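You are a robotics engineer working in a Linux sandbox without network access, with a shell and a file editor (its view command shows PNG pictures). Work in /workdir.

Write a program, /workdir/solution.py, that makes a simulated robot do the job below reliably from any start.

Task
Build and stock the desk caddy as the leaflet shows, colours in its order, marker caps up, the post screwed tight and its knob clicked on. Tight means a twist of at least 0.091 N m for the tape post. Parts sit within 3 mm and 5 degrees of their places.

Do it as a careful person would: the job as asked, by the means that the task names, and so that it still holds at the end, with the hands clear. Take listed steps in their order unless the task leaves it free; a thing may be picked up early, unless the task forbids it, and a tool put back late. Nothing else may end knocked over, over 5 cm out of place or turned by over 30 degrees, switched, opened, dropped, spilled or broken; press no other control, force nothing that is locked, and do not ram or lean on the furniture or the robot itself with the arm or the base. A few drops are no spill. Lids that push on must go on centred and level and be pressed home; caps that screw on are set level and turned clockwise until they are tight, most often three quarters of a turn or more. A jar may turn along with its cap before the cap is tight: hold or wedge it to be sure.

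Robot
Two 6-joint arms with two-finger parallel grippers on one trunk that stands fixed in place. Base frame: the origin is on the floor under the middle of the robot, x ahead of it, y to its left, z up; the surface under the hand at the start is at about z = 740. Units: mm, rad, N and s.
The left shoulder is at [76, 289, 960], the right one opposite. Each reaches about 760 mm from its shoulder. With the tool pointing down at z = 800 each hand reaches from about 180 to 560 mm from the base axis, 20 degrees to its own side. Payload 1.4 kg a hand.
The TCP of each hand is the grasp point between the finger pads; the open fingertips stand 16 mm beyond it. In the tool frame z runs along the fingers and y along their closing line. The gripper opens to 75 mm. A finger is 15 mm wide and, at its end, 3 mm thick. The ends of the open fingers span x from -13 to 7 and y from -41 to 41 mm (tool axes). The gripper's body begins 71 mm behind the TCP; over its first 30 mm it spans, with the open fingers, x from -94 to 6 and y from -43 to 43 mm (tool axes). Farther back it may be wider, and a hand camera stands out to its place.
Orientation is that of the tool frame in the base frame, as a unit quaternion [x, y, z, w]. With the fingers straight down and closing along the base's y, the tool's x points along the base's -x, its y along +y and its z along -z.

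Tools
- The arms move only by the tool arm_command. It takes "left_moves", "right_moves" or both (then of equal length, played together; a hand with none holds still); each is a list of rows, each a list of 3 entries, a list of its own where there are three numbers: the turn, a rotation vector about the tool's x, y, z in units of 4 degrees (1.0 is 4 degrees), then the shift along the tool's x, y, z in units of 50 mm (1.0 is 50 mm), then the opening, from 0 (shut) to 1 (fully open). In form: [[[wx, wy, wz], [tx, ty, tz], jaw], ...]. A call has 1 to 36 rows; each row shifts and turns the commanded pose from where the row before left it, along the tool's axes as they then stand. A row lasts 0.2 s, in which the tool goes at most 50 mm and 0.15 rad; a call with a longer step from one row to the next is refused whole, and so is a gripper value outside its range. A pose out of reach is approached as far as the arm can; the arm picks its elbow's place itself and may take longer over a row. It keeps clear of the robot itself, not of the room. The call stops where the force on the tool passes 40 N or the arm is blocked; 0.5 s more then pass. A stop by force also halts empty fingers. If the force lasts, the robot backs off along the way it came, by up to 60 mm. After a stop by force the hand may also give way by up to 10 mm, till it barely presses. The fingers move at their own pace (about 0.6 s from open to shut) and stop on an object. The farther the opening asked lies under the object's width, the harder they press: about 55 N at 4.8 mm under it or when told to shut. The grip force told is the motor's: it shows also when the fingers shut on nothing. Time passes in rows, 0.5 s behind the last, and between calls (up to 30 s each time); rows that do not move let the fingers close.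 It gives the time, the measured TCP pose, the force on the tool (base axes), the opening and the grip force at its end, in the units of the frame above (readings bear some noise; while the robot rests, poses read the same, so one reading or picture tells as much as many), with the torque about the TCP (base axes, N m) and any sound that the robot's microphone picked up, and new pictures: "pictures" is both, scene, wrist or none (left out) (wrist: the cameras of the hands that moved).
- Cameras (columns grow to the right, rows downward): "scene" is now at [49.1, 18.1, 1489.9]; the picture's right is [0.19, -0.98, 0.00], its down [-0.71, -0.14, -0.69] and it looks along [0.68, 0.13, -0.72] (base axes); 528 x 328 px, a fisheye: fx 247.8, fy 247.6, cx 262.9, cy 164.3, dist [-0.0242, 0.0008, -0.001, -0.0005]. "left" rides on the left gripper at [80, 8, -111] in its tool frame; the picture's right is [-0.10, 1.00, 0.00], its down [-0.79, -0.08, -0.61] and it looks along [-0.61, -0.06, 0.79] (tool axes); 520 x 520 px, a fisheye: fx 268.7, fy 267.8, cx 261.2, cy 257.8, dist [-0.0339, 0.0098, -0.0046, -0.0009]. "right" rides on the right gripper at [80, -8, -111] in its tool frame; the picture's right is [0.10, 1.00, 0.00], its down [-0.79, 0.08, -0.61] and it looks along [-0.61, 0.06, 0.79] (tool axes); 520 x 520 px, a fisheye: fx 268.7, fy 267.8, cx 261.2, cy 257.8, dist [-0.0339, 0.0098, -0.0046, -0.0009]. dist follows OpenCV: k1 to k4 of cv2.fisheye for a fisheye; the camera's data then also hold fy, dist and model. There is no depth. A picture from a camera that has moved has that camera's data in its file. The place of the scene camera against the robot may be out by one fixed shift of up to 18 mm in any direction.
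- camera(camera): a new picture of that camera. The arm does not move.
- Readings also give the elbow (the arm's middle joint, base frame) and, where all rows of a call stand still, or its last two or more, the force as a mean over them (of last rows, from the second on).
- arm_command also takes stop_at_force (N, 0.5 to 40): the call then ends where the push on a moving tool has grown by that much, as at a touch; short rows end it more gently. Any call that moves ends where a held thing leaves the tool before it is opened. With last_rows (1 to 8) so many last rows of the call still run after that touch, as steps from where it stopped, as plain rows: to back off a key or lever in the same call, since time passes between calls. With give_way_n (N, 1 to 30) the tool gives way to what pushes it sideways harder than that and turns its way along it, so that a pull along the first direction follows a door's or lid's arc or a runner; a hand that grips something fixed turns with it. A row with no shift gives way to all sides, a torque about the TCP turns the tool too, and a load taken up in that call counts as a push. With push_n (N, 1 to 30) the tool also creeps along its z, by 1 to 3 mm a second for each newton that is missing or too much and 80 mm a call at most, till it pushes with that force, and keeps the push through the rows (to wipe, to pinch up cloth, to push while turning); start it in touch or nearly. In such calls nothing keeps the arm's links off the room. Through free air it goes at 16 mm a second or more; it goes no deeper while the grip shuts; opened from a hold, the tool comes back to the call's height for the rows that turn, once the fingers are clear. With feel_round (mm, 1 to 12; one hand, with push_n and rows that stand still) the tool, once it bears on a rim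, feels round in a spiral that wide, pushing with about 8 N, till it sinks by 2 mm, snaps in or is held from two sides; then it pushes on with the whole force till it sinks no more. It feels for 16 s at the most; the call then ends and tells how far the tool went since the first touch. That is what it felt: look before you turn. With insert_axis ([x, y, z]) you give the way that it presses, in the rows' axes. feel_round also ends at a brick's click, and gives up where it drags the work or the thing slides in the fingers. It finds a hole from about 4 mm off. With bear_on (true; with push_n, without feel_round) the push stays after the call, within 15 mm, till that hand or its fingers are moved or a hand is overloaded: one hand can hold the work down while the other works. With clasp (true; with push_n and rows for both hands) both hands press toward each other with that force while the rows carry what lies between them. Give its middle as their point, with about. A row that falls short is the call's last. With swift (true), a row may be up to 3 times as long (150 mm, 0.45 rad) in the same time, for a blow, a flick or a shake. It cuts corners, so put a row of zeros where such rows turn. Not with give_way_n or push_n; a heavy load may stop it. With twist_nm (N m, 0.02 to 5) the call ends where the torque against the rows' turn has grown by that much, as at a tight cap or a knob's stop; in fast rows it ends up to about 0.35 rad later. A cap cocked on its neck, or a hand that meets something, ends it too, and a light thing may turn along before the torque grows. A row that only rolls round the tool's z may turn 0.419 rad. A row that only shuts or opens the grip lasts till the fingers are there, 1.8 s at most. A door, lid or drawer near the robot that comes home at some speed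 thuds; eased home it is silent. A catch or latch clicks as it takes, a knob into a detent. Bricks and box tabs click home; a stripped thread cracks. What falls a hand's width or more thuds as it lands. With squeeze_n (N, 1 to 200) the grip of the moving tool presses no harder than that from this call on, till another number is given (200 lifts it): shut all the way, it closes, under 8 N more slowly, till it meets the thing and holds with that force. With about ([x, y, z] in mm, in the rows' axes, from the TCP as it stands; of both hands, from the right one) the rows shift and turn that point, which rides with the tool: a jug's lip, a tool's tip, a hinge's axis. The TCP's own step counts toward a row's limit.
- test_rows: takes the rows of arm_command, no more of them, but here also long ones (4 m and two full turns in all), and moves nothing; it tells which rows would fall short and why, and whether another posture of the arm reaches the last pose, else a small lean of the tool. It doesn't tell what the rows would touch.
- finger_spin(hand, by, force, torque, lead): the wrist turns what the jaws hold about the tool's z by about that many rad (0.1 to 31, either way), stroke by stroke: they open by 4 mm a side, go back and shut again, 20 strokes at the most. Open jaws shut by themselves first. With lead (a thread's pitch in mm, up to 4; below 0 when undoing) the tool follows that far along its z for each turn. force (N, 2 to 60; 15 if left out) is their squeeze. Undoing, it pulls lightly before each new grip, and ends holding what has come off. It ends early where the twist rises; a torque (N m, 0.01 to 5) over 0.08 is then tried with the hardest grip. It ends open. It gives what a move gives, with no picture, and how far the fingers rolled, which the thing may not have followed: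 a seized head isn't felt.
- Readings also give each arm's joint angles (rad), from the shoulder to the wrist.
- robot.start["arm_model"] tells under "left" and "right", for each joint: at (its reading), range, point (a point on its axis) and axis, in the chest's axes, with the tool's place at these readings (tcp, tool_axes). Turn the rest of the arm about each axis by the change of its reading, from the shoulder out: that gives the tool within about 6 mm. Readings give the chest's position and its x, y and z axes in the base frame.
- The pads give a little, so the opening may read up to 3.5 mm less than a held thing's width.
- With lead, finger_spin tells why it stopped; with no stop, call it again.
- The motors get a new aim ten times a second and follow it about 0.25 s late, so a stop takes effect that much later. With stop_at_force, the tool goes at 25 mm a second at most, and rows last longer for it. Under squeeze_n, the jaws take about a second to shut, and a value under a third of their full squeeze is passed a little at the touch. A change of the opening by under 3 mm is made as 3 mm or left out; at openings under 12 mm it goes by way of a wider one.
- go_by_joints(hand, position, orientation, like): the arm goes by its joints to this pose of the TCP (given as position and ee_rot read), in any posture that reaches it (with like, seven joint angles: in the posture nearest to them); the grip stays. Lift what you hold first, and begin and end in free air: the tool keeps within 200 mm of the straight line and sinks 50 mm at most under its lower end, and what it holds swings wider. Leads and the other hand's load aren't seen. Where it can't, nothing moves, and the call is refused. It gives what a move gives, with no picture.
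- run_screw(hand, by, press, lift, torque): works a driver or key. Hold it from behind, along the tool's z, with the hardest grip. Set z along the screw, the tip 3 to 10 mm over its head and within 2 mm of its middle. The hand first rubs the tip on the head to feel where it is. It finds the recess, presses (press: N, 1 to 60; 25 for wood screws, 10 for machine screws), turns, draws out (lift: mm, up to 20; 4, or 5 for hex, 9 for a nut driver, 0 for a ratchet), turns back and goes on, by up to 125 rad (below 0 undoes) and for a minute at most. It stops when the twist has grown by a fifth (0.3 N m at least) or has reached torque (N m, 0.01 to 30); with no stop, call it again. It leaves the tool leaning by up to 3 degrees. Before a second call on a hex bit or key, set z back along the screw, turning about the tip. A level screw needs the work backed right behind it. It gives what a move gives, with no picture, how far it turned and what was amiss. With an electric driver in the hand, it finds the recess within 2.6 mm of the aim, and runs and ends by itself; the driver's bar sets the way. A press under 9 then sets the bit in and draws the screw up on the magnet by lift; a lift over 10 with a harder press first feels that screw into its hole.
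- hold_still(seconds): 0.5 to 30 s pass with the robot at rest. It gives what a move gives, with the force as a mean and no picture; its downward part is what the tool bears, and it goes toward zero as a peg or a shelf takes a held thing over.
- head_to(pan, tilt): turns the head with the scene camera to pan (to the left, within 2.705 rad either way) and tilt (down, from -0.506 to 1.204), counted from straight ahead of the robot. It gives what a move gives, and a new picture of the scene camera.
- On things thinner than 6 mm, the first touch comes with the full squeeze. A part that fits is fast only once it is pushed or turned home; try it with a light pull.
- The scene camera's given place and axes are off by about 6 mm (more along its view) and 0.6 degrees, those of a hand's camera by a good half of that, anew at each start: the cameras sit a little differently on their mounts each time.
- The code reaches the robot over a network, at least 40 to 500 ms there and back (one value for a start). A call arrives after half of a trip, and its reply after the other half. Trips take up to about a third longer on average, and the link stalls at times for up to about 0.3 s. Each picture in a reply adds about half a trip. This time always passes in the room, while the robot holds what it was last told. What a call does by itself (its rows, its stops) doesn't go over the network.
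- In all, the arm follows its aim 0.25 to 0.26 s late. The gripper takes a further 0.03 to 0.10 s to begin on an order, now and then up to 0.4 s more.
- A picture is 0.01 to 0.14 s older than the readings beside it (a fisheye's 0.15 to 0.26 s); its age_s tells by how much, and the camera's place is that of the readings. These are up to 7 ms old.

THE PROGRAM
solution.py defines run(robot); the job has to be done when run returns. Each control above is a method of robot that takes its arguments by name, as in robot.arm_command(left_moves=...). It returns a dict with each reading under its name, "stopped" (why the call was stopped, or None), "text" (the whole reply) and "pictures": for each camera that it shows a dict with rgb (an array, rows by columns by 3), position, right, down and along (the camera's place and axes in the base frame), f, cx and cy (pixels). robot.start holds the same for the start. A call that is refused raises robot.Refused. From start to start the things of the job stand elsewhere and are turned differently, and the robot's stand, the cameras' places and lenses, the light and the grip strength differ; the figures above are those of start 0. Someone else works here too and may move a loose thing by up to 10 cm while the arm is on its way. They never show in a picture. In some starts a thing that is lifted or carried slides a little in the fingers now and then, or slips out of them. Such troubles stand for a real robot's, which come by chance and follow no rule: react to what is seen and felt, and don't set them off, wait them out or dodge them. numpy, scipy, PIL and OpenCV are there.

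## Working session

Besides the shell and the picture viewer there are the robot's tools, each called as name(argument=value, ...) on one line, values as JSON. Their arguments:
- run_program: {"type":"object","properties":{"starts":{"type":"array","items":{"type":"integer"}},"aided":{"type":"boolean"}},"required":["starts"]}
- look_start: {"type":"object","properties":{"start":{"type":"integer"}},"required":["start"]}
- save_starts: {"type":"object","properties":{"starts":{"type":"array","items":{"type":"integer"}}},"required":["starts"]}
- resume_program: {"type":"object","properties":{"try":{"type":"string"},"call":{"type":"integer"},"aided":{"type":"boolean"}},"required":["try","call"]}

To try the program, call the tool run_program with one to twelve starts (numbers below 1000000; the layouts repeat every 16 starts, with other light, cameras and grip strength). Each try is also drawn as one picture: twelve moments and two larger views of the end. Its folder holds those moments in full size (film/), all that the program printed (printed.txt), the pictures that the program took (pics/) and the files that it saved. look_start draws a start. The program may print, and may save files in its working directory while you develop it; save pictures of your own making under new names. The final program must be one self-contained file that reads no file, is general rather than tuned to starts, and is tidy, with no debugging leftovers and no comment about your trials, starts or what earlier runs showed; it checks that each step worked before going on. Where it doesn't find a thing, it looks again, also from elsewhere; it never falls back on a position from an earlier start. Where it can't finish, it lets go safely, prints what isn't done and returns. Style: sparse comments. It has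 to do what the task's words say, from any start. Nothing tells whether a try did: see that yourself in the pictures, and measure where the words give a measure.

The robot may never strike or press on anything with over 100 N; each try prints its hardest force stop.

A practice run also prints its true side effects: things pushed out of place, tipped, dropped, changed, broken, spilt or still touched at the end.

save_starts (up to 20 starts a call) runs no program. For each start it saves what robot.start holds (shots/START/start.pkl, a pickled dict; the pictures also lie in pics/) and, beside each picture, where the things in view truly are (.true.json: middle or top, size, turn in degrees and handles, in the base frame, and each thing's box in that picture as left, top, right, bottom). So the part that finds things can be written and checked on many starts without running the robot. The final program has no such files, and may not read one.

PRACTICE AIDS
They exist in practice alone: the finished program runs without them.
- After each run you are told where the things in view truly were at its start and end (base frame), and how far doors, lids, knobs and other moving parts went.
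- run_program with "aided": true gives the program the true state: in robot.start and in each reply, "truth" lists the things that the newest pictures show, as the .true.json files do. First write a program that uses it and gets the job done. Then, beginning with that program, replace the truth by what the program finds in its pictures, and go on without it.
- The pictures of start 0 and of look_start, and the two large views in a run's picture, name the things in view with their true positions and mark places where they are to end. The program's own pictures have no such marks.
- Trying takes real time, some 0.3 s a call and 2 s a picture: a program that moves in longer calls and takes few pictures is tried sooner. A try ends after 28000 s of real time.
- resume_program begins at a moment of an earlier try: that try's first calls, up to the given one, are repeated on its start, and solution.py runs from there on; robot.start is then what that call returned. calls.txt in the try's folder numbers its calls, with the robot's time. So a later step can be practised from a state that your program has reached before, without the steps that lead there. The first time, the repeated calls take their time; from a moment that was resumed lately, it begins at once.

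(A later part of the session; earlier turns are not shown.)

```bash
cd /workdir/dev/src; cat f_arm.py g_search.py h_plan.py
```

```text
# ---------------------------------------------------------------- the arms

FRICTION_BAND = np.array([4.6, 14.5, 8, 5.3, 7.2, 7.4]) * 1e-3
OFFSETS, FLEX, PLAY, STAND, WANDER = (slice(6 * i, 6 * i + 6) for i in range(5))
WANDER_SPREAD = np.array([0.08, 0.05, 0.05, 0.1, 0.08, 0.08]) * DEG
BALL_RADIUS = 48.0
BALL = Solid(BALL_RADIUS * unit(grid(*[(-1, 0, 1)] * 3)))


def read_pose(reply, name):
    return frame(reply[name + "_position"], Rotation.from_quat(reply[name + "_ee_rot"]).as_matrix())


def camera_pose(data):
    u, _, vt = np.linalg.svd(np.array([data["right"], data["down"], data["along"]], float).T)
    return frame(data["position"], u @ vt)


class Arm:
    """Where a hand truly is: its joint readings, corrected by errors that the pictures reveal."""

    def __init__(self, world, name, start):
        self.world, self.name, self.side = world, name, 1 if name == "left" else -1
        self.errors = np.zeros(30)
        self.errors[FLEX] = np.array([0, 0.04, 0.04, 0.5, 0.9, 0]) * DEG
        self.errors[PLAY] = np.array([-0.16, -0.04, 0, 0, -0.04, -0.05]) * DEG
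        self.at = world.enrol(self, np.r_[np.array([1, 1, 1, 2.5, 2, 2.5, 0, 0.06, 0.08, 0.25, 0.6, 0.5]) * DEG,
                                          np.full(6, 0.03 * DEG), loose(9, 9, 0.5, 0.01), WANDER_SPREAD])
        self.lag, self.push, self.trim, self.band = np.zeros(6), np.zeros(6), np.zeros(6), FRICTION_BAND
        self.command, self.jaw, self.held, self.grasp = read_pose(start, name), FULL_OPENING, None, None
        self.q = self.aim = joints_for(self.side, self.command)[0]
        mount = inverse(read_pose(start, name)) @ camera_pose(start["pictures"][name])
        self.camera = Body(world, "camera", None, self, mount, loose(2.8, 2.8, 0.35, 0.35))
        self.fingers = [Body(world, kind, None, self, np.eye(4)) for kind in ("left finger", "right finger")]
        self.palm = Body(world, "palm", None, self, np.eye(4))
        self.read(start)
        world.arms.append(self)

    def read(self, reply):
        q = joints_for(self.side, read_pose(reply, self.name))[0]
        self.lag = np.clip(self.lag + (q - self.q) / 0.003, -1, 1)
        self.unsettle(np.exp(-np.maximum(np.abs(q - self.q) - 0.001, 0) / 0.02))
        self.q, self.width = q, reply[self.name + "_gripper_width"]
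        self.grip, self.force = reply[self.name + "_grip_force"], np.array(reply[self.name + "_force"])
        for finger, sign in zip(self.fingers, (-1, 1)):
            finger.local = frame(sign * self.width / 2 * Y)
        self.cached = None

    def unsettle(self, kept, more=1.0):
        at = slice(self.at.start + WANDER.start, self.at.stop)
        self.errors[WANDER] *= kept
        self.world.forget(at, kept * np.ones(6), more * WANDER_SPREAD * np.sqrt(1 - kept ** 2))
        self.cached = None

    def nudge(self, d):
        self.errors += d
        self.cached = None

    def stand(self):
        return frame(shoulder(self.side)) @ motion(self.errors[STAND]) @ frame(-shoulder(self.side))

    def bias(self, q):
        return self.errors[OFFSETS] + self.errors[FLEX] * joint_loads(self.side, q)

    def true_pose(self, q):
        return self.stand() @ linkage(self.side, q + self.bias(q))[0]

    def joints_to(self, T):
        """The angles at which the tool truly has this pose, and the stretch left."""
        q, spare = joints_for(self.side, inverse(self.stand()) @ T)
        return q - self.bias(q - self.bias(q)), spare

    def state(self):
        if self.cached is None:
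            loads = joint_loads(self.side, self.q)
            T, points, axes = linkage(self.side, self.angles() + self.bias(self.q))
            stand = self.stand()
            points, axes = apply(stand, points), axes @ stand[:3, :3].T
            J = np.r_[np.cross(points, axes).T, axes.T]
            self.cached = stand @ T, np.c_[J, J * loads, J * self.lag, adjoint(frame(shoulder(self.side))), J]
        return self.cached

    def pose(self):
        return self.state()[0]

    def jacobian(self):
        J = np.zeros((6, len(self.world.covariance)))
        J[:, self.at] = self.state()[1]
        return J

    def balls(self, q):
        """The centres of balls that cover the links between the shoulder and the hand."""
        _, P, axes = linkage(self.side, q + self.bias(q))
        elbow, wrist, hand = P[..., 2, :], P[..., 3, :], P[..., 4, :]
        fore = (wrist - elbow) + FOREARM[0] * np.cross(axes[..., 2, :], unit(wrist - elbow))
        centres = [P[..., 1, :] + t * (elbow - P[..., 1, :]) for t in (0.4, 0.6, 0.8, 1)] + [wrist, hand]
        centres += [wrist - t * fore for t in (0.2, 0.4, 0.6, 0.8, 1)] + [hand - 65 * self.side * axes[..., 4, :]]
        return apply(self.stand(), np.stack(centres, -2))

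    def solids(self):
        """The convex bodies of the whole arm, each with its owner and pose."""
        hand = [(body, solid, body.pose()) for body in self.fingers + [self.palm] for solid in body.shape.solids]
        return hand + [(self, BALL, frame(centre)) for centre in self.balls(self.q)]

    def blockers(self, picture):
        if picture.camera is self.camera:
            return [entry + (1.5,) for entry in self.solids() if entry[0] is not self and entry[1] not in CAMERA_SOLIDS]
        return [entry + (4.0,) for entry in self.solids()]

    def angles(self):
        """The readings, corrected by the joints' present play."""
        return self.q + self.errors[PLAY] * self.lag + self.errors[WANDER]

    def lead(self, qs):
        """The poses to command so that the joints go through these angles, in spite of their play and friction."""
        poses, last = [], self.angles()
        for q in qs:
            self.push = np.where(np.abs(q - last) > 0.0007, np.sign(q - last), 0.6 * self.push)
            self.aim, last = q - self.errors[PLAY] * np.where(np.abs(self.push) == 1, self.push, self.lag) - self.errors[WANDER], q
            poses.append(linkage(self.side, np.clip(self.aim + self.band * self.push + self.trim, JOINT_LOW, JOINT_HIGH))[0])
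        return poses

    def learn(self):
        """Adapts the allowance for friction to where a free move has ended."""
        miss = np.clip(self.aim - self.q, -0.01, 0.01) * (np.abs(self.push) == 1)
        self.band = np.clip(self.band + 0.04 * miss * self.push, 0.5 * FRICTION_BAND, 2 * FRICTION_BAND)
        self.trim += 0.04 * miss

    def rows(self, poses):
        """The rows that take the command through these poses."""
        rows = []
        for T in poses:
            start, step = self.command, twist(inverse(self.command) @ T)
            count = int(max(norm(step[:3]) / 49, norm(step[3:]) / 0.147)) + 1
            for k in range(count):
                following = blend(start, T, (k + 1) / count)
                step, self.command = twist(inverse(self.command) @ following), following
                rows.append([(step[3:] / (4 * DEG)).tolist(), (step[:3] / 50).tolist(), self.jaw / FULL_OPENING])
        return rows
# ---------------------------------------------------------------- finding things

WORK_AREA = ((130, -640), (800, 640))


class Search:
    """Finds things and tells them apart in a set of pictures of an unchanged room."""

    def __init__(self, world, pictures):
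        self.world, self.pictures, self.rng = world, pictures, world.rng
        for picture in pictures:
            outlines = world.outlines(picture, world.present())
            if outlines:
                root = adjoint(frame(picture.eye)) * loose(4, 4, 0.5, 0.5)
                picture.aim(inverse(motion(climb(picture, outlines, root @ root.T, self.rng)[0])) @ picture.pose)

    @staticmethod
    def unclaimed(picture, blockers):
        """The pixels that no known thing covers."""
        mask = np.zeros(picture.rgb.shape[:2], np.uint8)
        for _, solid, pose, _ in blockers:
            P = apply(pose, solid.points)
            if ((P - picture.eye) @ picture.pose[:3, 2]).min() > 0:
                cv2.fillConvexPoly(mask, cv2.convexHull(picture.project(P).round().astype(np.int32)), 1)
        return cv2.dilate(mask, np.ones((3, 3))) == 0

    def guesses(self, thing, picture, rest, turns, area):
        """The most promising poses of a resting thing with all that it carries, by its colours and upper edges."""
        free = self.unclaimed(picture, self.world.blockers(picture, thing.family()))
        parts = [(body, rest @ inverse(thing.pose()) @ body.pose()) for body in thing.family()]
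        spots = [(body.colour, apply(T, s[:, 0]), s[:, 1] @ T[:3, :3].T) for body, T in parts
                 for s in [self.rng.permutation(body.shape.spots)[:24 // len(parts) + 3]]]
        edges = self.rng.permutation(np.concatenate([apply(T, body.shape.upper_edges(T[2, :3])) for body, T in parts]))[:48]
        hue = colour_chances(tuple(c for body, _ in parts for c in np.atleast_1d(body.colour).tolist()))[picture.palette] * free
        places = grid(*(np.arange(a, b, thing.shape.step) for a, b in zip(*area)), [0])
        uv = picture.project(places + apply(rest, thing.shape.centre)[2] * Z)
        places = places[picture.covers(uv) & (cv2.dilate(cv2.blur(hue, (5, 5)), np.ones((21, 21)))[picture.index(uv)] > 0.15)]
        scores = np.zeros((len(turns), len(places)))
        for score, R in zip(scores, spin(2, turns)):
            seen, total = 0, 0
            for colour, points, normals in spots:
                P = places[:, None] + points @ R.T
                facing = ((picture.eye - P) * (normals @ R.T)).sum(-1) > 0.25 * norm(picture.eye - P)
                uv = picture.project(P)
                use = facing & picture.covers(uv) & free[picture.index(uv)]
                score += (picture.likeness(colour, uv) * use).sum(1)
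                seen, total = seen + use.sum(1), total + facing.sum(1)
            score /= 0.7 * seen + 0.3 * total + 1
            score[score < 0.2] = 0
            uv, on = (picture.project(places[score > 0, None] + edges[:, i] @ R.T) for i in (0, 1))
            use = picture.covers(uv) & free[picture.index(uv)]
            ridge = (picture.ridge_at(uv, (on - uv)[..., ::-1] * (-1, 1)) * use).sum(1) / (0.6 * use.sum(1) + 0.4 * len(edges))
            score[score > 0] = (score[score > 0] + 0.3) * (ridge + 0.04)
        enough = max(0.05, 0.3 * scores.max(initial=0))
        for _ in range(8):
            if scores.max(initial=0) > enough:
                i, j = np.unravel_index(scores.argmax(), scores.shape)
                scores[np.ix_(np.abs(wrap(turns - turns[i])) < 0.4, norm(places - places[j]) < 20)] = 0
                yield flat(*places[j], turns[i]) @ rest

    def merit(self, thing, pose, picture, spreads):
        """How well a thing explains a picture near a pose, the share of it that shows, and the best pose there."""
        family, before, value, share = thing.family(), (thing.parent, thing.local), 0.0, 0.0
        thing.parent, thing.local = None, pose
        for spread in spreads:
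            outlines = self.world.outlines(picture, family)
            if outlines:
                root = adjoint(frame(thing.centre())) * spread
                move, edges, colour = climb(picture, outlines, root @ root.T, self.rng)
                centre = thing.centre() + move[:3] + np.cross(move[3:], thing.centre())
                thing.local = turned(shifted(thing.local, centre - thing.centre()), move[3:], centre)
                value, share = edges * (0.4 + 0.6 * colour), min(1.0, max(o.share for o in outlines) / 0.8)
        pose, (thing.parent, thing.local) = thing.local, before
        return value, share, pose

    def support(self, thing, pose):
        """How well all pictures bear out a pose."""
        values, shares, _ = zip(*(self.merit(thing, pose, picture, [loose(1.5, 0.5, 0, 1.5)]) for picture in self.pictures))
        return np.average(values, weights=np.square(shares) + 1e-9) * np.sqrt(max(shares))

    def overlaps(self, thing, pose):
        P = apply(pose, thing.shape.centre + 0.7 * (thing.shape.skin - thing.shape.centre))
        return any(solid.distance(apply(inverse(other.pose()), P)).min() < -1 for other in self.world.present()
                   if other not in thing.family() for solid in other.shape.solids)

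    def find(self, things, rests, area=WORK_AREA, poses=(), enough=0.15):
        """Looks for things of one kind that rest on the table within an area, given by two corners, or have one of some poses."""
        thing, found, rated = things[0], [], []
        for body in things:
            body.known = False
        thing.known = True
        for picture, (rest, turns) in product(self.pictures, rests):
            for guess in self.guesses(thing, picture, rest, turns, area):
                spread = loose(thing.shape.step, 0, 0, 7 * (len(turns) > 1))
                value, share, pose = self.merit(thing, guess, picture, [spread, 0.4 * spread])
                found.append((value * np.sqrt(share), pose))
        for value, pose in sorted(found, key=lambda f: -f[0]):
            P = apply(pose, thing.shape.points)
            same = any(norm(apply(T, thing.shape.points) - P).max() < 6 for _, T in rated)
            if value > 0.6 * enough and len(rated) < 4 + 3 * len(things) and not same and not self.overlaps(thing, pose):
                rated.append((self.support(thing, pose), pose))
        rated += [(self.support(thing, pose), pose) for pose in poses if not self.overlaps(thing, pose)]
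        thing.known, self.last = False, []
        for value, pose in sorted(rated, key=lambda f: -f[0]):
            missing = [body for body in things if not body.known]
            if missing and not self.overlaps(missing[0], pose): self.last.append(value)
            if missing and value > enough and not self.overlaps(missing[0], pose):
                missing[0].put(None, pose, loose(8, 0.15, 0.1, 5))

    def choose(self, thing, locals_):
        """Gives a thing that one of several poses on its parent which the pictures bear out best."""
        parent = np.eye(4) if thing.parent is None else thing.parent.pose()
        values = [self.support(thing, parent @ local) for local in locals_]
        self.last = values
        thing.local = locals_[int(np.argmax(values))]

    def name_colours(self, things, colours):
        """Shares out colours among things of one kind."""
        votes = np.full((len(things), len(colours)), 0.5)
        for picture in self.pictures:
            for o in self.world.outlines(picture, things):
                votes[things.index(o.body)] += [picture.likeness(colour, o.spot_uv).sum() for colour in colours]
        self.last = votes
        odds = np.log(votes / votes.sum(1, keepdims=True))
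        for thing, i in zip(things, max(permutations(range(len(colours)), len(things)), key=lambda p: odds[range(len(p)), p].sum())):
            thing.colour = colours[i]
# ---------------------------------------------------------------- clearance, paths and grasps

CHEST = Solid(corners((60, -340, 850), (135, 340, 900))).skin(20.0)
PAD = np.array([0.0, 0, 7])
SPINS = np.array([flat(0, 0, 0, a) for a in np.arange(24) * np.pi / 12])
SYMMETRIES = {"long wall": SPINS[:1], "cross wall": SPINS[::12], "plate": SPINS[::12], "memo": SPINS[::12], "base": SPINS[:1],
              "post": SPINS, "knob": SPINS, "roll": SPINS, "marker": SPINS}
Grasp = namedtuple("Grasp", "tool width opening cost")
Reach = namedtuple("Reach", "score tool symmetry")


def pinches(closing, up, width, spare, points, leans, flips=(1,), lean_cost=0.5):
    """Grasps across an axis at some points (x, y, z and a cost), leaning about that axis by so many degrees."""
    grasps = []
    for (*point, cost), lean, flip in product(points, leans, flips):
        z, y = rot(closing, lean * DEG) @ -up, flip * closing
        R = np.array([np.cross(y, z), y, z]).T
        grasps.append(Grasp(frame(point - R @ PAD, R), width, min(FULL_OPENING, width + spare), cost + lean_cost * min(abs(lean) / 45, 1.5) ** 1.5))
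    return grasps


LEANS, ALL_ROUND = [*range(-50, 51, 10), -45, 45], range(-180, 180, 10)
GRASPS = {
    "long wall": pinches(Y, Z, 5, 20, [(x, 0, WALL_TOP - 13, abs(x) / 60) for x in (-38, -6, 3, 15, 30, 50)], LEANS, (1, -1)),
    "cross wall": pinches(Y, Z, 5, 18, [(0, 0, 55, 0), (-13, 0, 54, 0.3), (13, 0, 54, 0.3)], LEANS),
    "plate": pinches(Y, Z, 55.4, 20, [(x, 0, 12.5, abs(x) / 50) for x in (-30, -15, 0, 15, 30)], LEANS),
    "memo": pinches(Y, Z, 41.6, 24, [(0, 0, 68, 0)], LEANS) + pinches(X, Z, 20.7, 24, [(0, 0, 68, 0.3), (0, 0, 76, 0.6)], LEANS),
    "post": pinches(Y, Z, 2 * POST_RADIUS, 24, [(0, 0, z, 0) for z in (24, 38, 52)], ALL_ROUND, lean_cost=0.2),
    "knob": pinches(Y, Z, 2 * KNOB_RADIUS, 24, [(0, 0, 11.5, 0)], LEANS),
    "roll": pinches(Y, Z, 42, 24, [(0, 0, 11.5, 0)], LEANS),
    "marker": pinches(Y, Z, 14, 20, [(0, 0, 108, 0), (0, 0, 92, 0.3)], LEANS),
}
SCREWING = pinches(Y, Z, 2 * POST_RADIUS, 24, [(0, 0, 52, 0)], range(-40, 41, 10), lean_cost=1.5)


def ease(arm, tools):
    """How comfortably an arm reaches poses: 1 at best, negative if it doesn't; and the readings there."""
    q, spare = arm.joints_to(tools)
    room = np.minimum(q - JOINT_LOW, JOINT_HIGH - q) - (0.04, 0.04, 0.04, 0.04, 0.25, 0.05)
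    return np.minimum(np.minimum((spare - 7) / 30, room.min(-1) / 0.25), 1), q


def hand_solids(width):
    """The hand's convex bodies, each with its pose in the tool's axes and the room that it needs."""
    fingers = [(solid, frame(sign * width / 2 * Y), room) for kind, sign in (("left finger", -1), ("right finger", 1))
               for solid, room in zip(SHAPES[kind].solids, (1.0, 1.5, 3.0))]
    return fingers + [(solid, np.eye(4), 5.0) for solid in SHAPES["palm"].solids]


def carried(thing, local):
    return [(solid, local, 0.0) for solid in thing.shape.solids]


class Obstacles:
    """What one arm may hit, as points."""

    def __init__(self, arm, without=(), more=(), other_arm=True):
        self.arm, world = arm, arm.world
        holders = (None,) + (tuple(a for a in world.arms if a is not arm) if other_arm else ())
        clouds = [apply(t.pose(), t.shape.skin) for t in world.present() if t.root().parent in holders and t not in without]
        clouds += [apply(pose, solid.coat) for other in holders[1:] for _, solid, pose in other.solids()]
        self.points = np.concatenate([CHEST, *clouds, *more])
        self.tree = cKDTree(self.points)

    def gaps(self, qs, solids, enough=25.0):
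        """How far the arm stays from everything at each set of readings, beyond the room that it needs."""
        tools, balls = self.arm.true_pose(qs), self.arm.balls(qs)
        gaps = np.minimum(self.tree.query(balls)[0], balls[..., 2] - TABLE).min(1) - BALL_RADIUS - 5
        gaps = np.minimum(gaps, enough)
        for solid, local, room in solids:
            poses = tools @ local
            gaps = np.minimum(gaps, apply(poses, solid.points)[..., 2].min(1) - TABLE - room)
            centres = apply(poses, solid.centre[None])[:, 0]
            for i in np.flatnonzero(self.tree.query(centres)[0] - solid.radius - room < gaps):
                near = self.points[self.tree.query_ball_point(centres[i], solid.radius + room + max(gaps[i], 0))]
                gaps[i] = min(gaps[i], solid.distance(apply(inverse(poses[i]), near)).min(initial=np.inf) - room)
        return gaps


def joint_line(arm, a, b, stride=35.0):
    """Readings from a (left out) to b, each a row's way from the last."""
    tools = linkage(arm.side, np.linspace(a, b, 9))[0]
    steps = np.array([twist(inverse(A) @ B) for A, B in zip(tools, tools[1:])])
    count = int(8 * max(norm(steps[:, :3]).max() / stride, norm(steps[:, 3:]).max() / (stride / 290))) + 1
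    return np.linspace(a, b, count + 1)[1:]


def plan_path(arm, goal, solids, wanted=22.0):
    """Readings that lead from the present ones to a goal in a wide berth, or None."""
    obstacles, rng, start = Obstacles(arm), arm.world.rng, arm.angles()
    ends = np.array([start, goal])
    at_ends, end_tools = obstacles.gaps(ends, solids), arm.true_pose(ends)

    def raised(q, height):
        tool = arm.true_pose(q)
        inward = unit((shoulder(arm.side) - tool[:3, 3]) * (1, 1, 0))
        eases, qs = ease(arm, np.array([shifted(tool, h * (Z + t * inward)) for h in (height, height / 2) for t in (0, 0.3, 0.8, -0.4)]))
        return qs[eases > 0][0] if height and eases.max() > 0 else q

    def routes():
        for a, b in sorted(product((0, 50, 110, 180), repeat=2), key=sum):
            yield [raised(start, a), raised(goal, b)]
        for _ in range(60):
            a, b = raised(start, rng.uniform(20, 180)), raised(goal, rng.uniform(20, 180))
            yield [a, np.clip((a + b) / 2 + rng.normal(size=6) * 0.45, JOINT_LOW + 0.1, JOINT_HIGH - 0.1), b]

    best = (0, None)
    for count, route in enumerate(routes()):
        stops = [start, *route, goal]
        fine = np.concatenate([joint_line(arm, a, b, 18.0) for a, b in zip(stops, stops[1:])])
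        away = norm(arm.true_pose(fine)[:, None, :3, 3] - end_tools[:, :3, 3])
        needed = np.minimum((np.minimum(at_ends, 12) - 1.5 + 0.2 * away).min(1), wanted)
        shortfall = (needed - obstacles.gaps(fine, solids)).max()
        if 10 - shortfall > best[0] and (shortfall <= 0 or min(at_ends.min(), 12) > shortfall):
            best = (10 - shortfall, stops)
        if best[0] >= 10 or (count >= 16 and best[1]):
            break
    stops = best[1]
    return stops and np.concatenate([joint_line(arm, a, b) for a, b in zip(stops, stops[1:]) if a is not b] or [ends[1:]])


class Station:
    """How one arm can have its hand on a thing that is at a certain pose, coming from above."""

    def __init__(self, arm, thing, pose, lift, spare=None):
        self.arm, self.thing, self.pose, self.lift, self.spare = arm, thing, pose, lift, spare
        self.symmetries = SYMMETRIES[thing.kind]
        self.obstacles = Obstacles(arm, [thing], [apply(pose, thing.shape.skin)], other_arm=False)
        self.rated = {}

    def eases(self, grasp):
        tools = self.pose @ self.symmetries @ grasp.tool
        eases, qs = ease(self.arm, np.stack([tools, shifted(tools, self.lift / 2 * Z), shifted(tools, self.lift * Z)], 1))
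        return eases.min(1), qs, tools

    def hope(self, grasp):
        return self.eases(grasp)[0].max()

    def reach(self, grasp):
        """The best way to have a grasp here, or None."""
        if id(grasp) not in self.rated:
            (eases, qs, tools), best = self.eases(grasp), None
            solids = hand_solids(grasp.opening if self.spare is None else min(FULL_OPENING, grasp.width + self.spare))
            for i in np.argsort(-eases):
                if eases[i] <= 0 or (best and best.score >= eases[i] - 0.05):
                    break
                if self.obstacles.gaps(qs[i, :1], solids, 1.0)[0] > 0 and self.obstacles.gaps(qs[i, 1:], solids, 1.0).min() > 0:
                    score = eases[i] - 0.08 * (6 - self.roominess(qs[i, :1], solids))
                    if not best or score > best.score:
                        best = Reach(score, tools[i], self.symmetries[i])
            self.rated[id(grasp)] = (grasp, best)
        return self.rated[id(grasp)][1]

    def roominess(self, qs, solids):
        return self.obstacles.gaps(qs, solids[1:3] + solids[4:], 6.0)[0]


def best_grasp(stations, grasps):
    """The grasp that suits one arm best at all of its stations, with its score."""
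    hopes = [[station.hope(grasp) for station in stations] for grasp in grasps]
    hopes = np.array([sum(h) - grasp.cost if min(h) > 0 else -np.inf for h, grasp in zip(hopes, grasps)])
    best = (-np.inf, None)
    for i in np.argsort(-hopes):
        if hopes[i] <= best[0]:
            break
        if all(station.reach(grasps[i]) for station in stations):
            score = sum(station.reach(grasps[i]).score for station in stations) - grasps[i].cost
            best = max(best, (score, grasps[i]), key=lambda b: b[0])
    return best
```

```bash
cd /workdir/dev/src; cat i_rig.py j_lookout.py
```

```text
# ---------------------------------------------------------------- the robot

HEAD_TILT = 1.05


class Trouble(Exception):
    """A step has not worked; it may be tried again."""


def tool_pose(side, place, yaw=0.0, lean=0.0, roll=0.0):
    """A pose of the left hand, or its mirror image for the right: turned, leaning forward and rolled by so many degrees."""
    return frame(np.multiply(place, (1, side, 1)), rot(Z, side * yaw * DEG) @ rot(Y, -lean * DEG) @ rot(X, -side * roll * DEG) @ DOWN)


ASIDE = ((190, 500, 1010), 50)


class Rig:
    """Moves the arms and takes pictures, keeping the estimate up to date."""

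    def __init__(self, robot):
        self.robot, self.world = robot, World()
        self.arms = [Arm(self.world, name, robot.start) for name in ("left", "right")]
        self.head, self.synced, self.sounds = None, set(), []

    def call(self, tool, **arguments):
        reply = getattr(self.robot, tool)(**arguments)
        odd(tool, reply); record(self, tool, reply)  #D
        for arm in self.arms:
            arm.read(reply)
        if reply["stopped"]:
            for arm in self.arms:
                if arm.name + "_moves" in arguments:
                    arm.command = linkage(arm.side, arm.q)[0]
                    self.synced.discard(arm)
        for arm in self.arms:
            if arm.held and (arm.width < arm.grasp.width / 2 - 1 or "left the tool" in str(reply["stopped"]) and arm.name + "_moves" in arguments):
                thing, arm.held = arm.held, None
                thing.parent, thing.local, thing.known = None, thing.pose(), False
                raise Trouble(f"the {thing} has slipped out of the hand")
        return reply

    def other(self, arm):
        return self.arms[arm is self.arms[0]]

    def look(self, arm=None):
        """Takes in a picture of a hand's camera, or of the head's."""
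        if arm:
            reply = self.call("arm_command", **{arm.name + "_moves": arm.rows([arm.command])}, pictures="wrist")
            picture = Picture(reply["pictures"][arm.name], arm.camera)
        else:
            data = self.call("head_to", pan=0, tilt=HEAD_TILT)["pictures"]["scene"]
            self.head = self.head or Body(self.world, "camera", None, None, camera_pose(data), loose(11, 11, 0.6, 0.6))
            picture = Picture(data, self.head)
        snap(self, picture)  #D
        self.world.look(picture)
        show(self, picture)  #D
        return picture

    def sync(self, arm):
        """Makes the commanded pose known again; the hand has to be in free air."""
        if arm not in self.synced:
            here = linkage(arm.side, np.clip(arm.q, JOINT_LOW + 0.01, JOINT_HIGH - 0.01))[0]
            try:
                self.call("go_by_joints", hand=arm.name, position=here[:3, 3].tolist(),
                          orientation=Rotation.from_matrix(here[:3, :3]).as_quat().tolist())
                arm.command = here
                self.synced.add(arm)
            except self.robot.Refused as e:
                note("sync refused", e)  #D
                pass

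    def play(self, arm, rows, **options):
        """Runs rows; False if the robot has stopped them."""
        for i in range(0, len(rows), 36):
            if self.call("arm_command", **{arm.name + "_moves": rows[i:i + 36]}, **options)["stopped"]:
                return False
        return True

    def follow(self, arm, qs, free=True):
        """Takes the joints through a series of angles, one row each."""
        done = self.play(arm, arm.rows(arm.lead(qs)) + arm.rows([arm.command]))
        if done and free:
            arm.learn()
        return done

    def trace(self, arm, tools, free=True):
        return self.follow(arm, arm.joints_to(np.array(tools))[0], free)

    def line(self, arm, tool, stride=12.0, free=True):
        """Moves the tool straight to a pose."""
        start = arm.pose()
        step = twist(inverse(start) @ tool)
        count = int(max(norm(step[:3]), 250 * norm(step[3:])) / stride) + 1
        return self.trace(arm, [blend(start, tool, t) for t in np.append(np.arange(1, count) / count, (1 - 0.3 / count, 1))], free)

    def settle(self, arm, tool, tolerance=1.3):
        for _ in range(3):
            if not self.line(arm, tool, 8):
                raise Trouble(f"the {arm.name} hand has met something")
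            if norm(arm.pose()[:3, 3] - tool[:3, 3]) < tolerance:
                break

    def bodies(self, arm):
        """The convex bodies that go with a hand as it moves."""
        load = carried(arm.held, arm.held.local) if arm.held else []
        return hand_solids(arm.width if arm.held else max(arm.width, arm.jaw)) + load

    def travel(self, arm, tool):
        """Takes the tool to a pose, round everything in the way."""
        self.sync(arm)
        goal, other = arm.joints_to(tool)[0], self.other(arm)
        path = plan_path(arm, goal, self.bodies(arm))
        if path is None and not self.is_aside(other):
            self.step_aside(other)
            path = plan_path(arm, goal, self.bodies(arm))
        if path is None:
            raise Trouble(f"no free way for the {arm.name} hand")
        if not self.follow(arm, np.r_[path[:-1], [0.25 * np.r_[[arm.angles()], path][-2] + 0.75 * goal, goal]]):
            raise Trouble(f"the {arm.name} hand was stopped on its way")

    def is_aside(self, arm):
        return norm(arm.pose()[:3, 3] - tool_pose(arm.side, *ASIDE)[:3, 3]) < 40

    def step_aside(self, arm):
        if not self.is_aside(arm):
            self.sync(arm)
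            path = plan_path(arm, arm.joints_to(tool_pose(arm.side, *ASIDE))[0], self.bodies(arm))
            if path is None or not self.follow(arm, path):
                raise Trouble(f"the {arm.name} hand can't get out of the way")

    def set_jaw(self, arm, opening, squeeze=200):
        arm.jaw = float(opening)
        self.play(arm, arm.rows([arm.command] * (5 if squeeze < 200 else 2)), squeeze_n=squeeze)

    def relax(self, arm):
        """Takes the command back to where the hand is, so that it presses on nothing."""
        arm.push = np.zeros(6)
        self.play(arm, arm.rows([linkage(arm.side, arm.q + arm.trim)[0]]))
# ---------------------------------------------------------------- keeping track of things

SURVEY = (((340, 430, 960), 10, 0, 0), ((470, 400, 960), -15, 22, 10), ((440, 170, 990), 15, 20, -10), ((330, 170, 950), -35, 0, 0))
LANDMARKS = ("leaflet", "base", "long rack", "cross rack", "marker rack", "plate")
IN_RACK = loose(0.5, 0.1, 0.5, 0.3)
RACKS = {
    "long wall": ("long rack", "teal", grid([0], LONG_RACK, [RACK_FLOOR]), 11.3),
    "cross wall": ("cross rack", "cream", grid([0], CROSS_RACK, [RACK_FLOOR]), 11.0),
    "marker": ("marker rack", MARKER_COLOURS, grid(MARKER_RACK, [0], [RACK_FLOOR]), 30.3),
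}


class Site(namedtuple("Site", "parent local entries")):
    """A place for a thing, on another or on the table, and the heights over it at which the thing has to find its way in."""

    def pose(self):
        return self.local if self.parent is None else self.parent.pose() @ self.local

    def turned(self, symmetry):
        return self._replace(local=self.local @ symmetry)

    def error(self, thing):
        """How far a thing is from here, in mm and degrees."""
        offsets = inverse(self.pose() @ SYMMETRIES[thing.kind]) @ thing.pose()
        offset = offsets[np.argmax(offsets[:, 0, 0])]
        tilt = angle_between(offset[:3, 2], Z) if len(offsets) > 2 else norm(rotvec(offset[:3, :3]))
        return norm(apply(offset, thing.shape.centre) - thing.shape.centre), tilt / DEG

    def holds(self, thing, mm=3.0, degrees=5.0):
        return thing.known and np.all(np.less(self.error(thing), (mm, degrees)))


def seen(thing):
    """Whether the last picture shows a thing beyond doubt. Shade hides colours, but a groove has the edges of a wall."""
    match = thing.match
    return match is not None and match.fits and (match.colour > 0.08 or match.edges > 0.6 and thing.kind != "long wall")


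class Lookout(Rig):
    def __init__(self, robot):
        super().__init__(robot)
        add, self.berths = self.world.add, {}
        for kind, colour in (("leaflet", "white"), ("base", "wood"), ("plate", "wood"), ("post", "wood"), ("knob", "teal"),
                             *[("memo", MEMO_COLOURS)] * 2, *[("roll", ROLL_COLOURS + ("grey",))] * 4):
            add(kind, colour)
        for kind, (rack, colour, places, depth) in RACKS.items():
            rack = add(rack, "grey")
            self.berths[kind] = [Site(rack, frame(place) @ turn, (depth,)) for place in places for turn in SPINS[::12 if kind == "long wall" else 24]]
            for place in places:
                add(kind, colour, rack, frame(place), IN_RACK).site = Site(rack, frame(place), (depth,))
        self.base = self.things("base")[0]

    def things(self, kind, colour=None):
        return [thing for thing in self.world.things if thing.kind == kind and colour in (None, thing.colour)]

    def survey(self):
        for arm in self.arms:
            self.step_aside(arm)
        pictures = [self.look()]
        search = Search(self.world, pictures)
        for kind in LANDMARKS:
            search.find(self.things(kind), USUAL_RESTS[kind])
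        self.world.look(pictures[0])
        for arm in self.arms:
            for view, arm.jaw in zip(SURVEY, (FULL_OPENING, 35, 35, FULL_OPENING)):
                self.travel(arm, tool_pose(arm.side, *view))
                pictures.append(self.look(arm))
            self.step_aside(arm)
        search = Search(self.world, pictures)
        for kind in LANDMARKS + ("memo", "knob", "post", "roll"):
            if not all(thing.known for thing in self.things(kind)):
                search.find(self.things(kind), USUAL_RESTS[kind])
        for wall in self.things("long wall"):
            search.choose(wall, [wall.local, wall.local @ SPINS[12]])
        for kind, colours in (("roll", ROLL_COLOURS), ("memo", MEMO_COLOURS), ("marker", MARKER_COLOURS)):
            search.name_colours([thing for thing in self.things(kind) if thing.known], colours)

    def views(self, point, count):
        """Free hands, and poses in which their cameras see a place from different sides."""
        turns = np.array([tool_pose(1, (0, 0, 0), yaw, lean) for yaw in range(-180, 180, 20) for lean in (0, 20, 40)])
        options = []
        for arm in self.arms:
            if not arm.held:
                eye = arm.camera.local[:3, 3]
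                tools = np.concatenate([shifted(turns, point - apply(turns, eye + far * unit((-0.3, 0, 0.95)))) for far in (270, 340)])
                eases, qs = ease(arm, tools)
                use = np.flatnonzero((eases > 0.1) & (tools[:, 2, 3] > TABLE + 140))
                gaps = Obstacles(arm, other_arm=False).gaps(qs[use], hand_solids(FULL_OPENING)) if len(use) else []
                options += [(eases[i] - norm(apply(tools[i], eye) - point) / 150, arm, tools[i], unit(apply(tools[i], eye) - point))
                            for i, gap in zip(use, gaps) if gap > 20]
        chosen = []
        for _ in range(count if options else 0):
            chosen.append(max(options, key=lambda o: o[0] + 3 * min((norm(o[3] - c[3]) for c in chosen), default=0)))
        return sorted([view[1:3] for view in chosen], key=lambda view: view[0].side)

    def inspect(self, point, count=3):
        pictures = []
        for arm, tool in self.views(point, count):
            arm.jaw = FULL_OPENING
            self.travel(arm, tool)
            pictures.append(self.look(arm))
        return pictures

    def find_again(self, thing, sites=()):
        """Looks for a thing that is not where it was: first near there, then all over the table."""
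        last = np.append(thing.centre()[:2], TABLE + 20)
        sites = [*sites, *self.berths.get(thing.kind, [])]
        rests = USUAL_RESTS.get(thing.kind, []) + OTHER_RESTS.get(thing.kind, [])
        pictures = []
        for points, area in (([last], (last[:2] - 150, last[:2] + 150)), (grid((300, 520), (-420, -140, 140, 420), [TABLE]), WORK_AREA)):
            for point in points:
                pictures += self.inspect(point, 3 if len(points) == 1 else 1)
            for arm in self.arms:
                self.step_aside(arm)
            pictures.append(self.look())
            search = Search(self.world, pictures)
            search.find([thing], rests, area, [site.pose() for site in sites if site.parent.known])
            note("find again", thing, np.array(search.last), thing.known and thing.pose()[:3])  #D
            if thing.known:
                for site in sites:
                    if site.holds(thing):
                        thing.put(site.parent, site.local, loose(1, 1.5, 1.5, 1.5))
                        thing.site = site
                return
        raise Trouble(f"the {thing} is nowhere to be seen")
```

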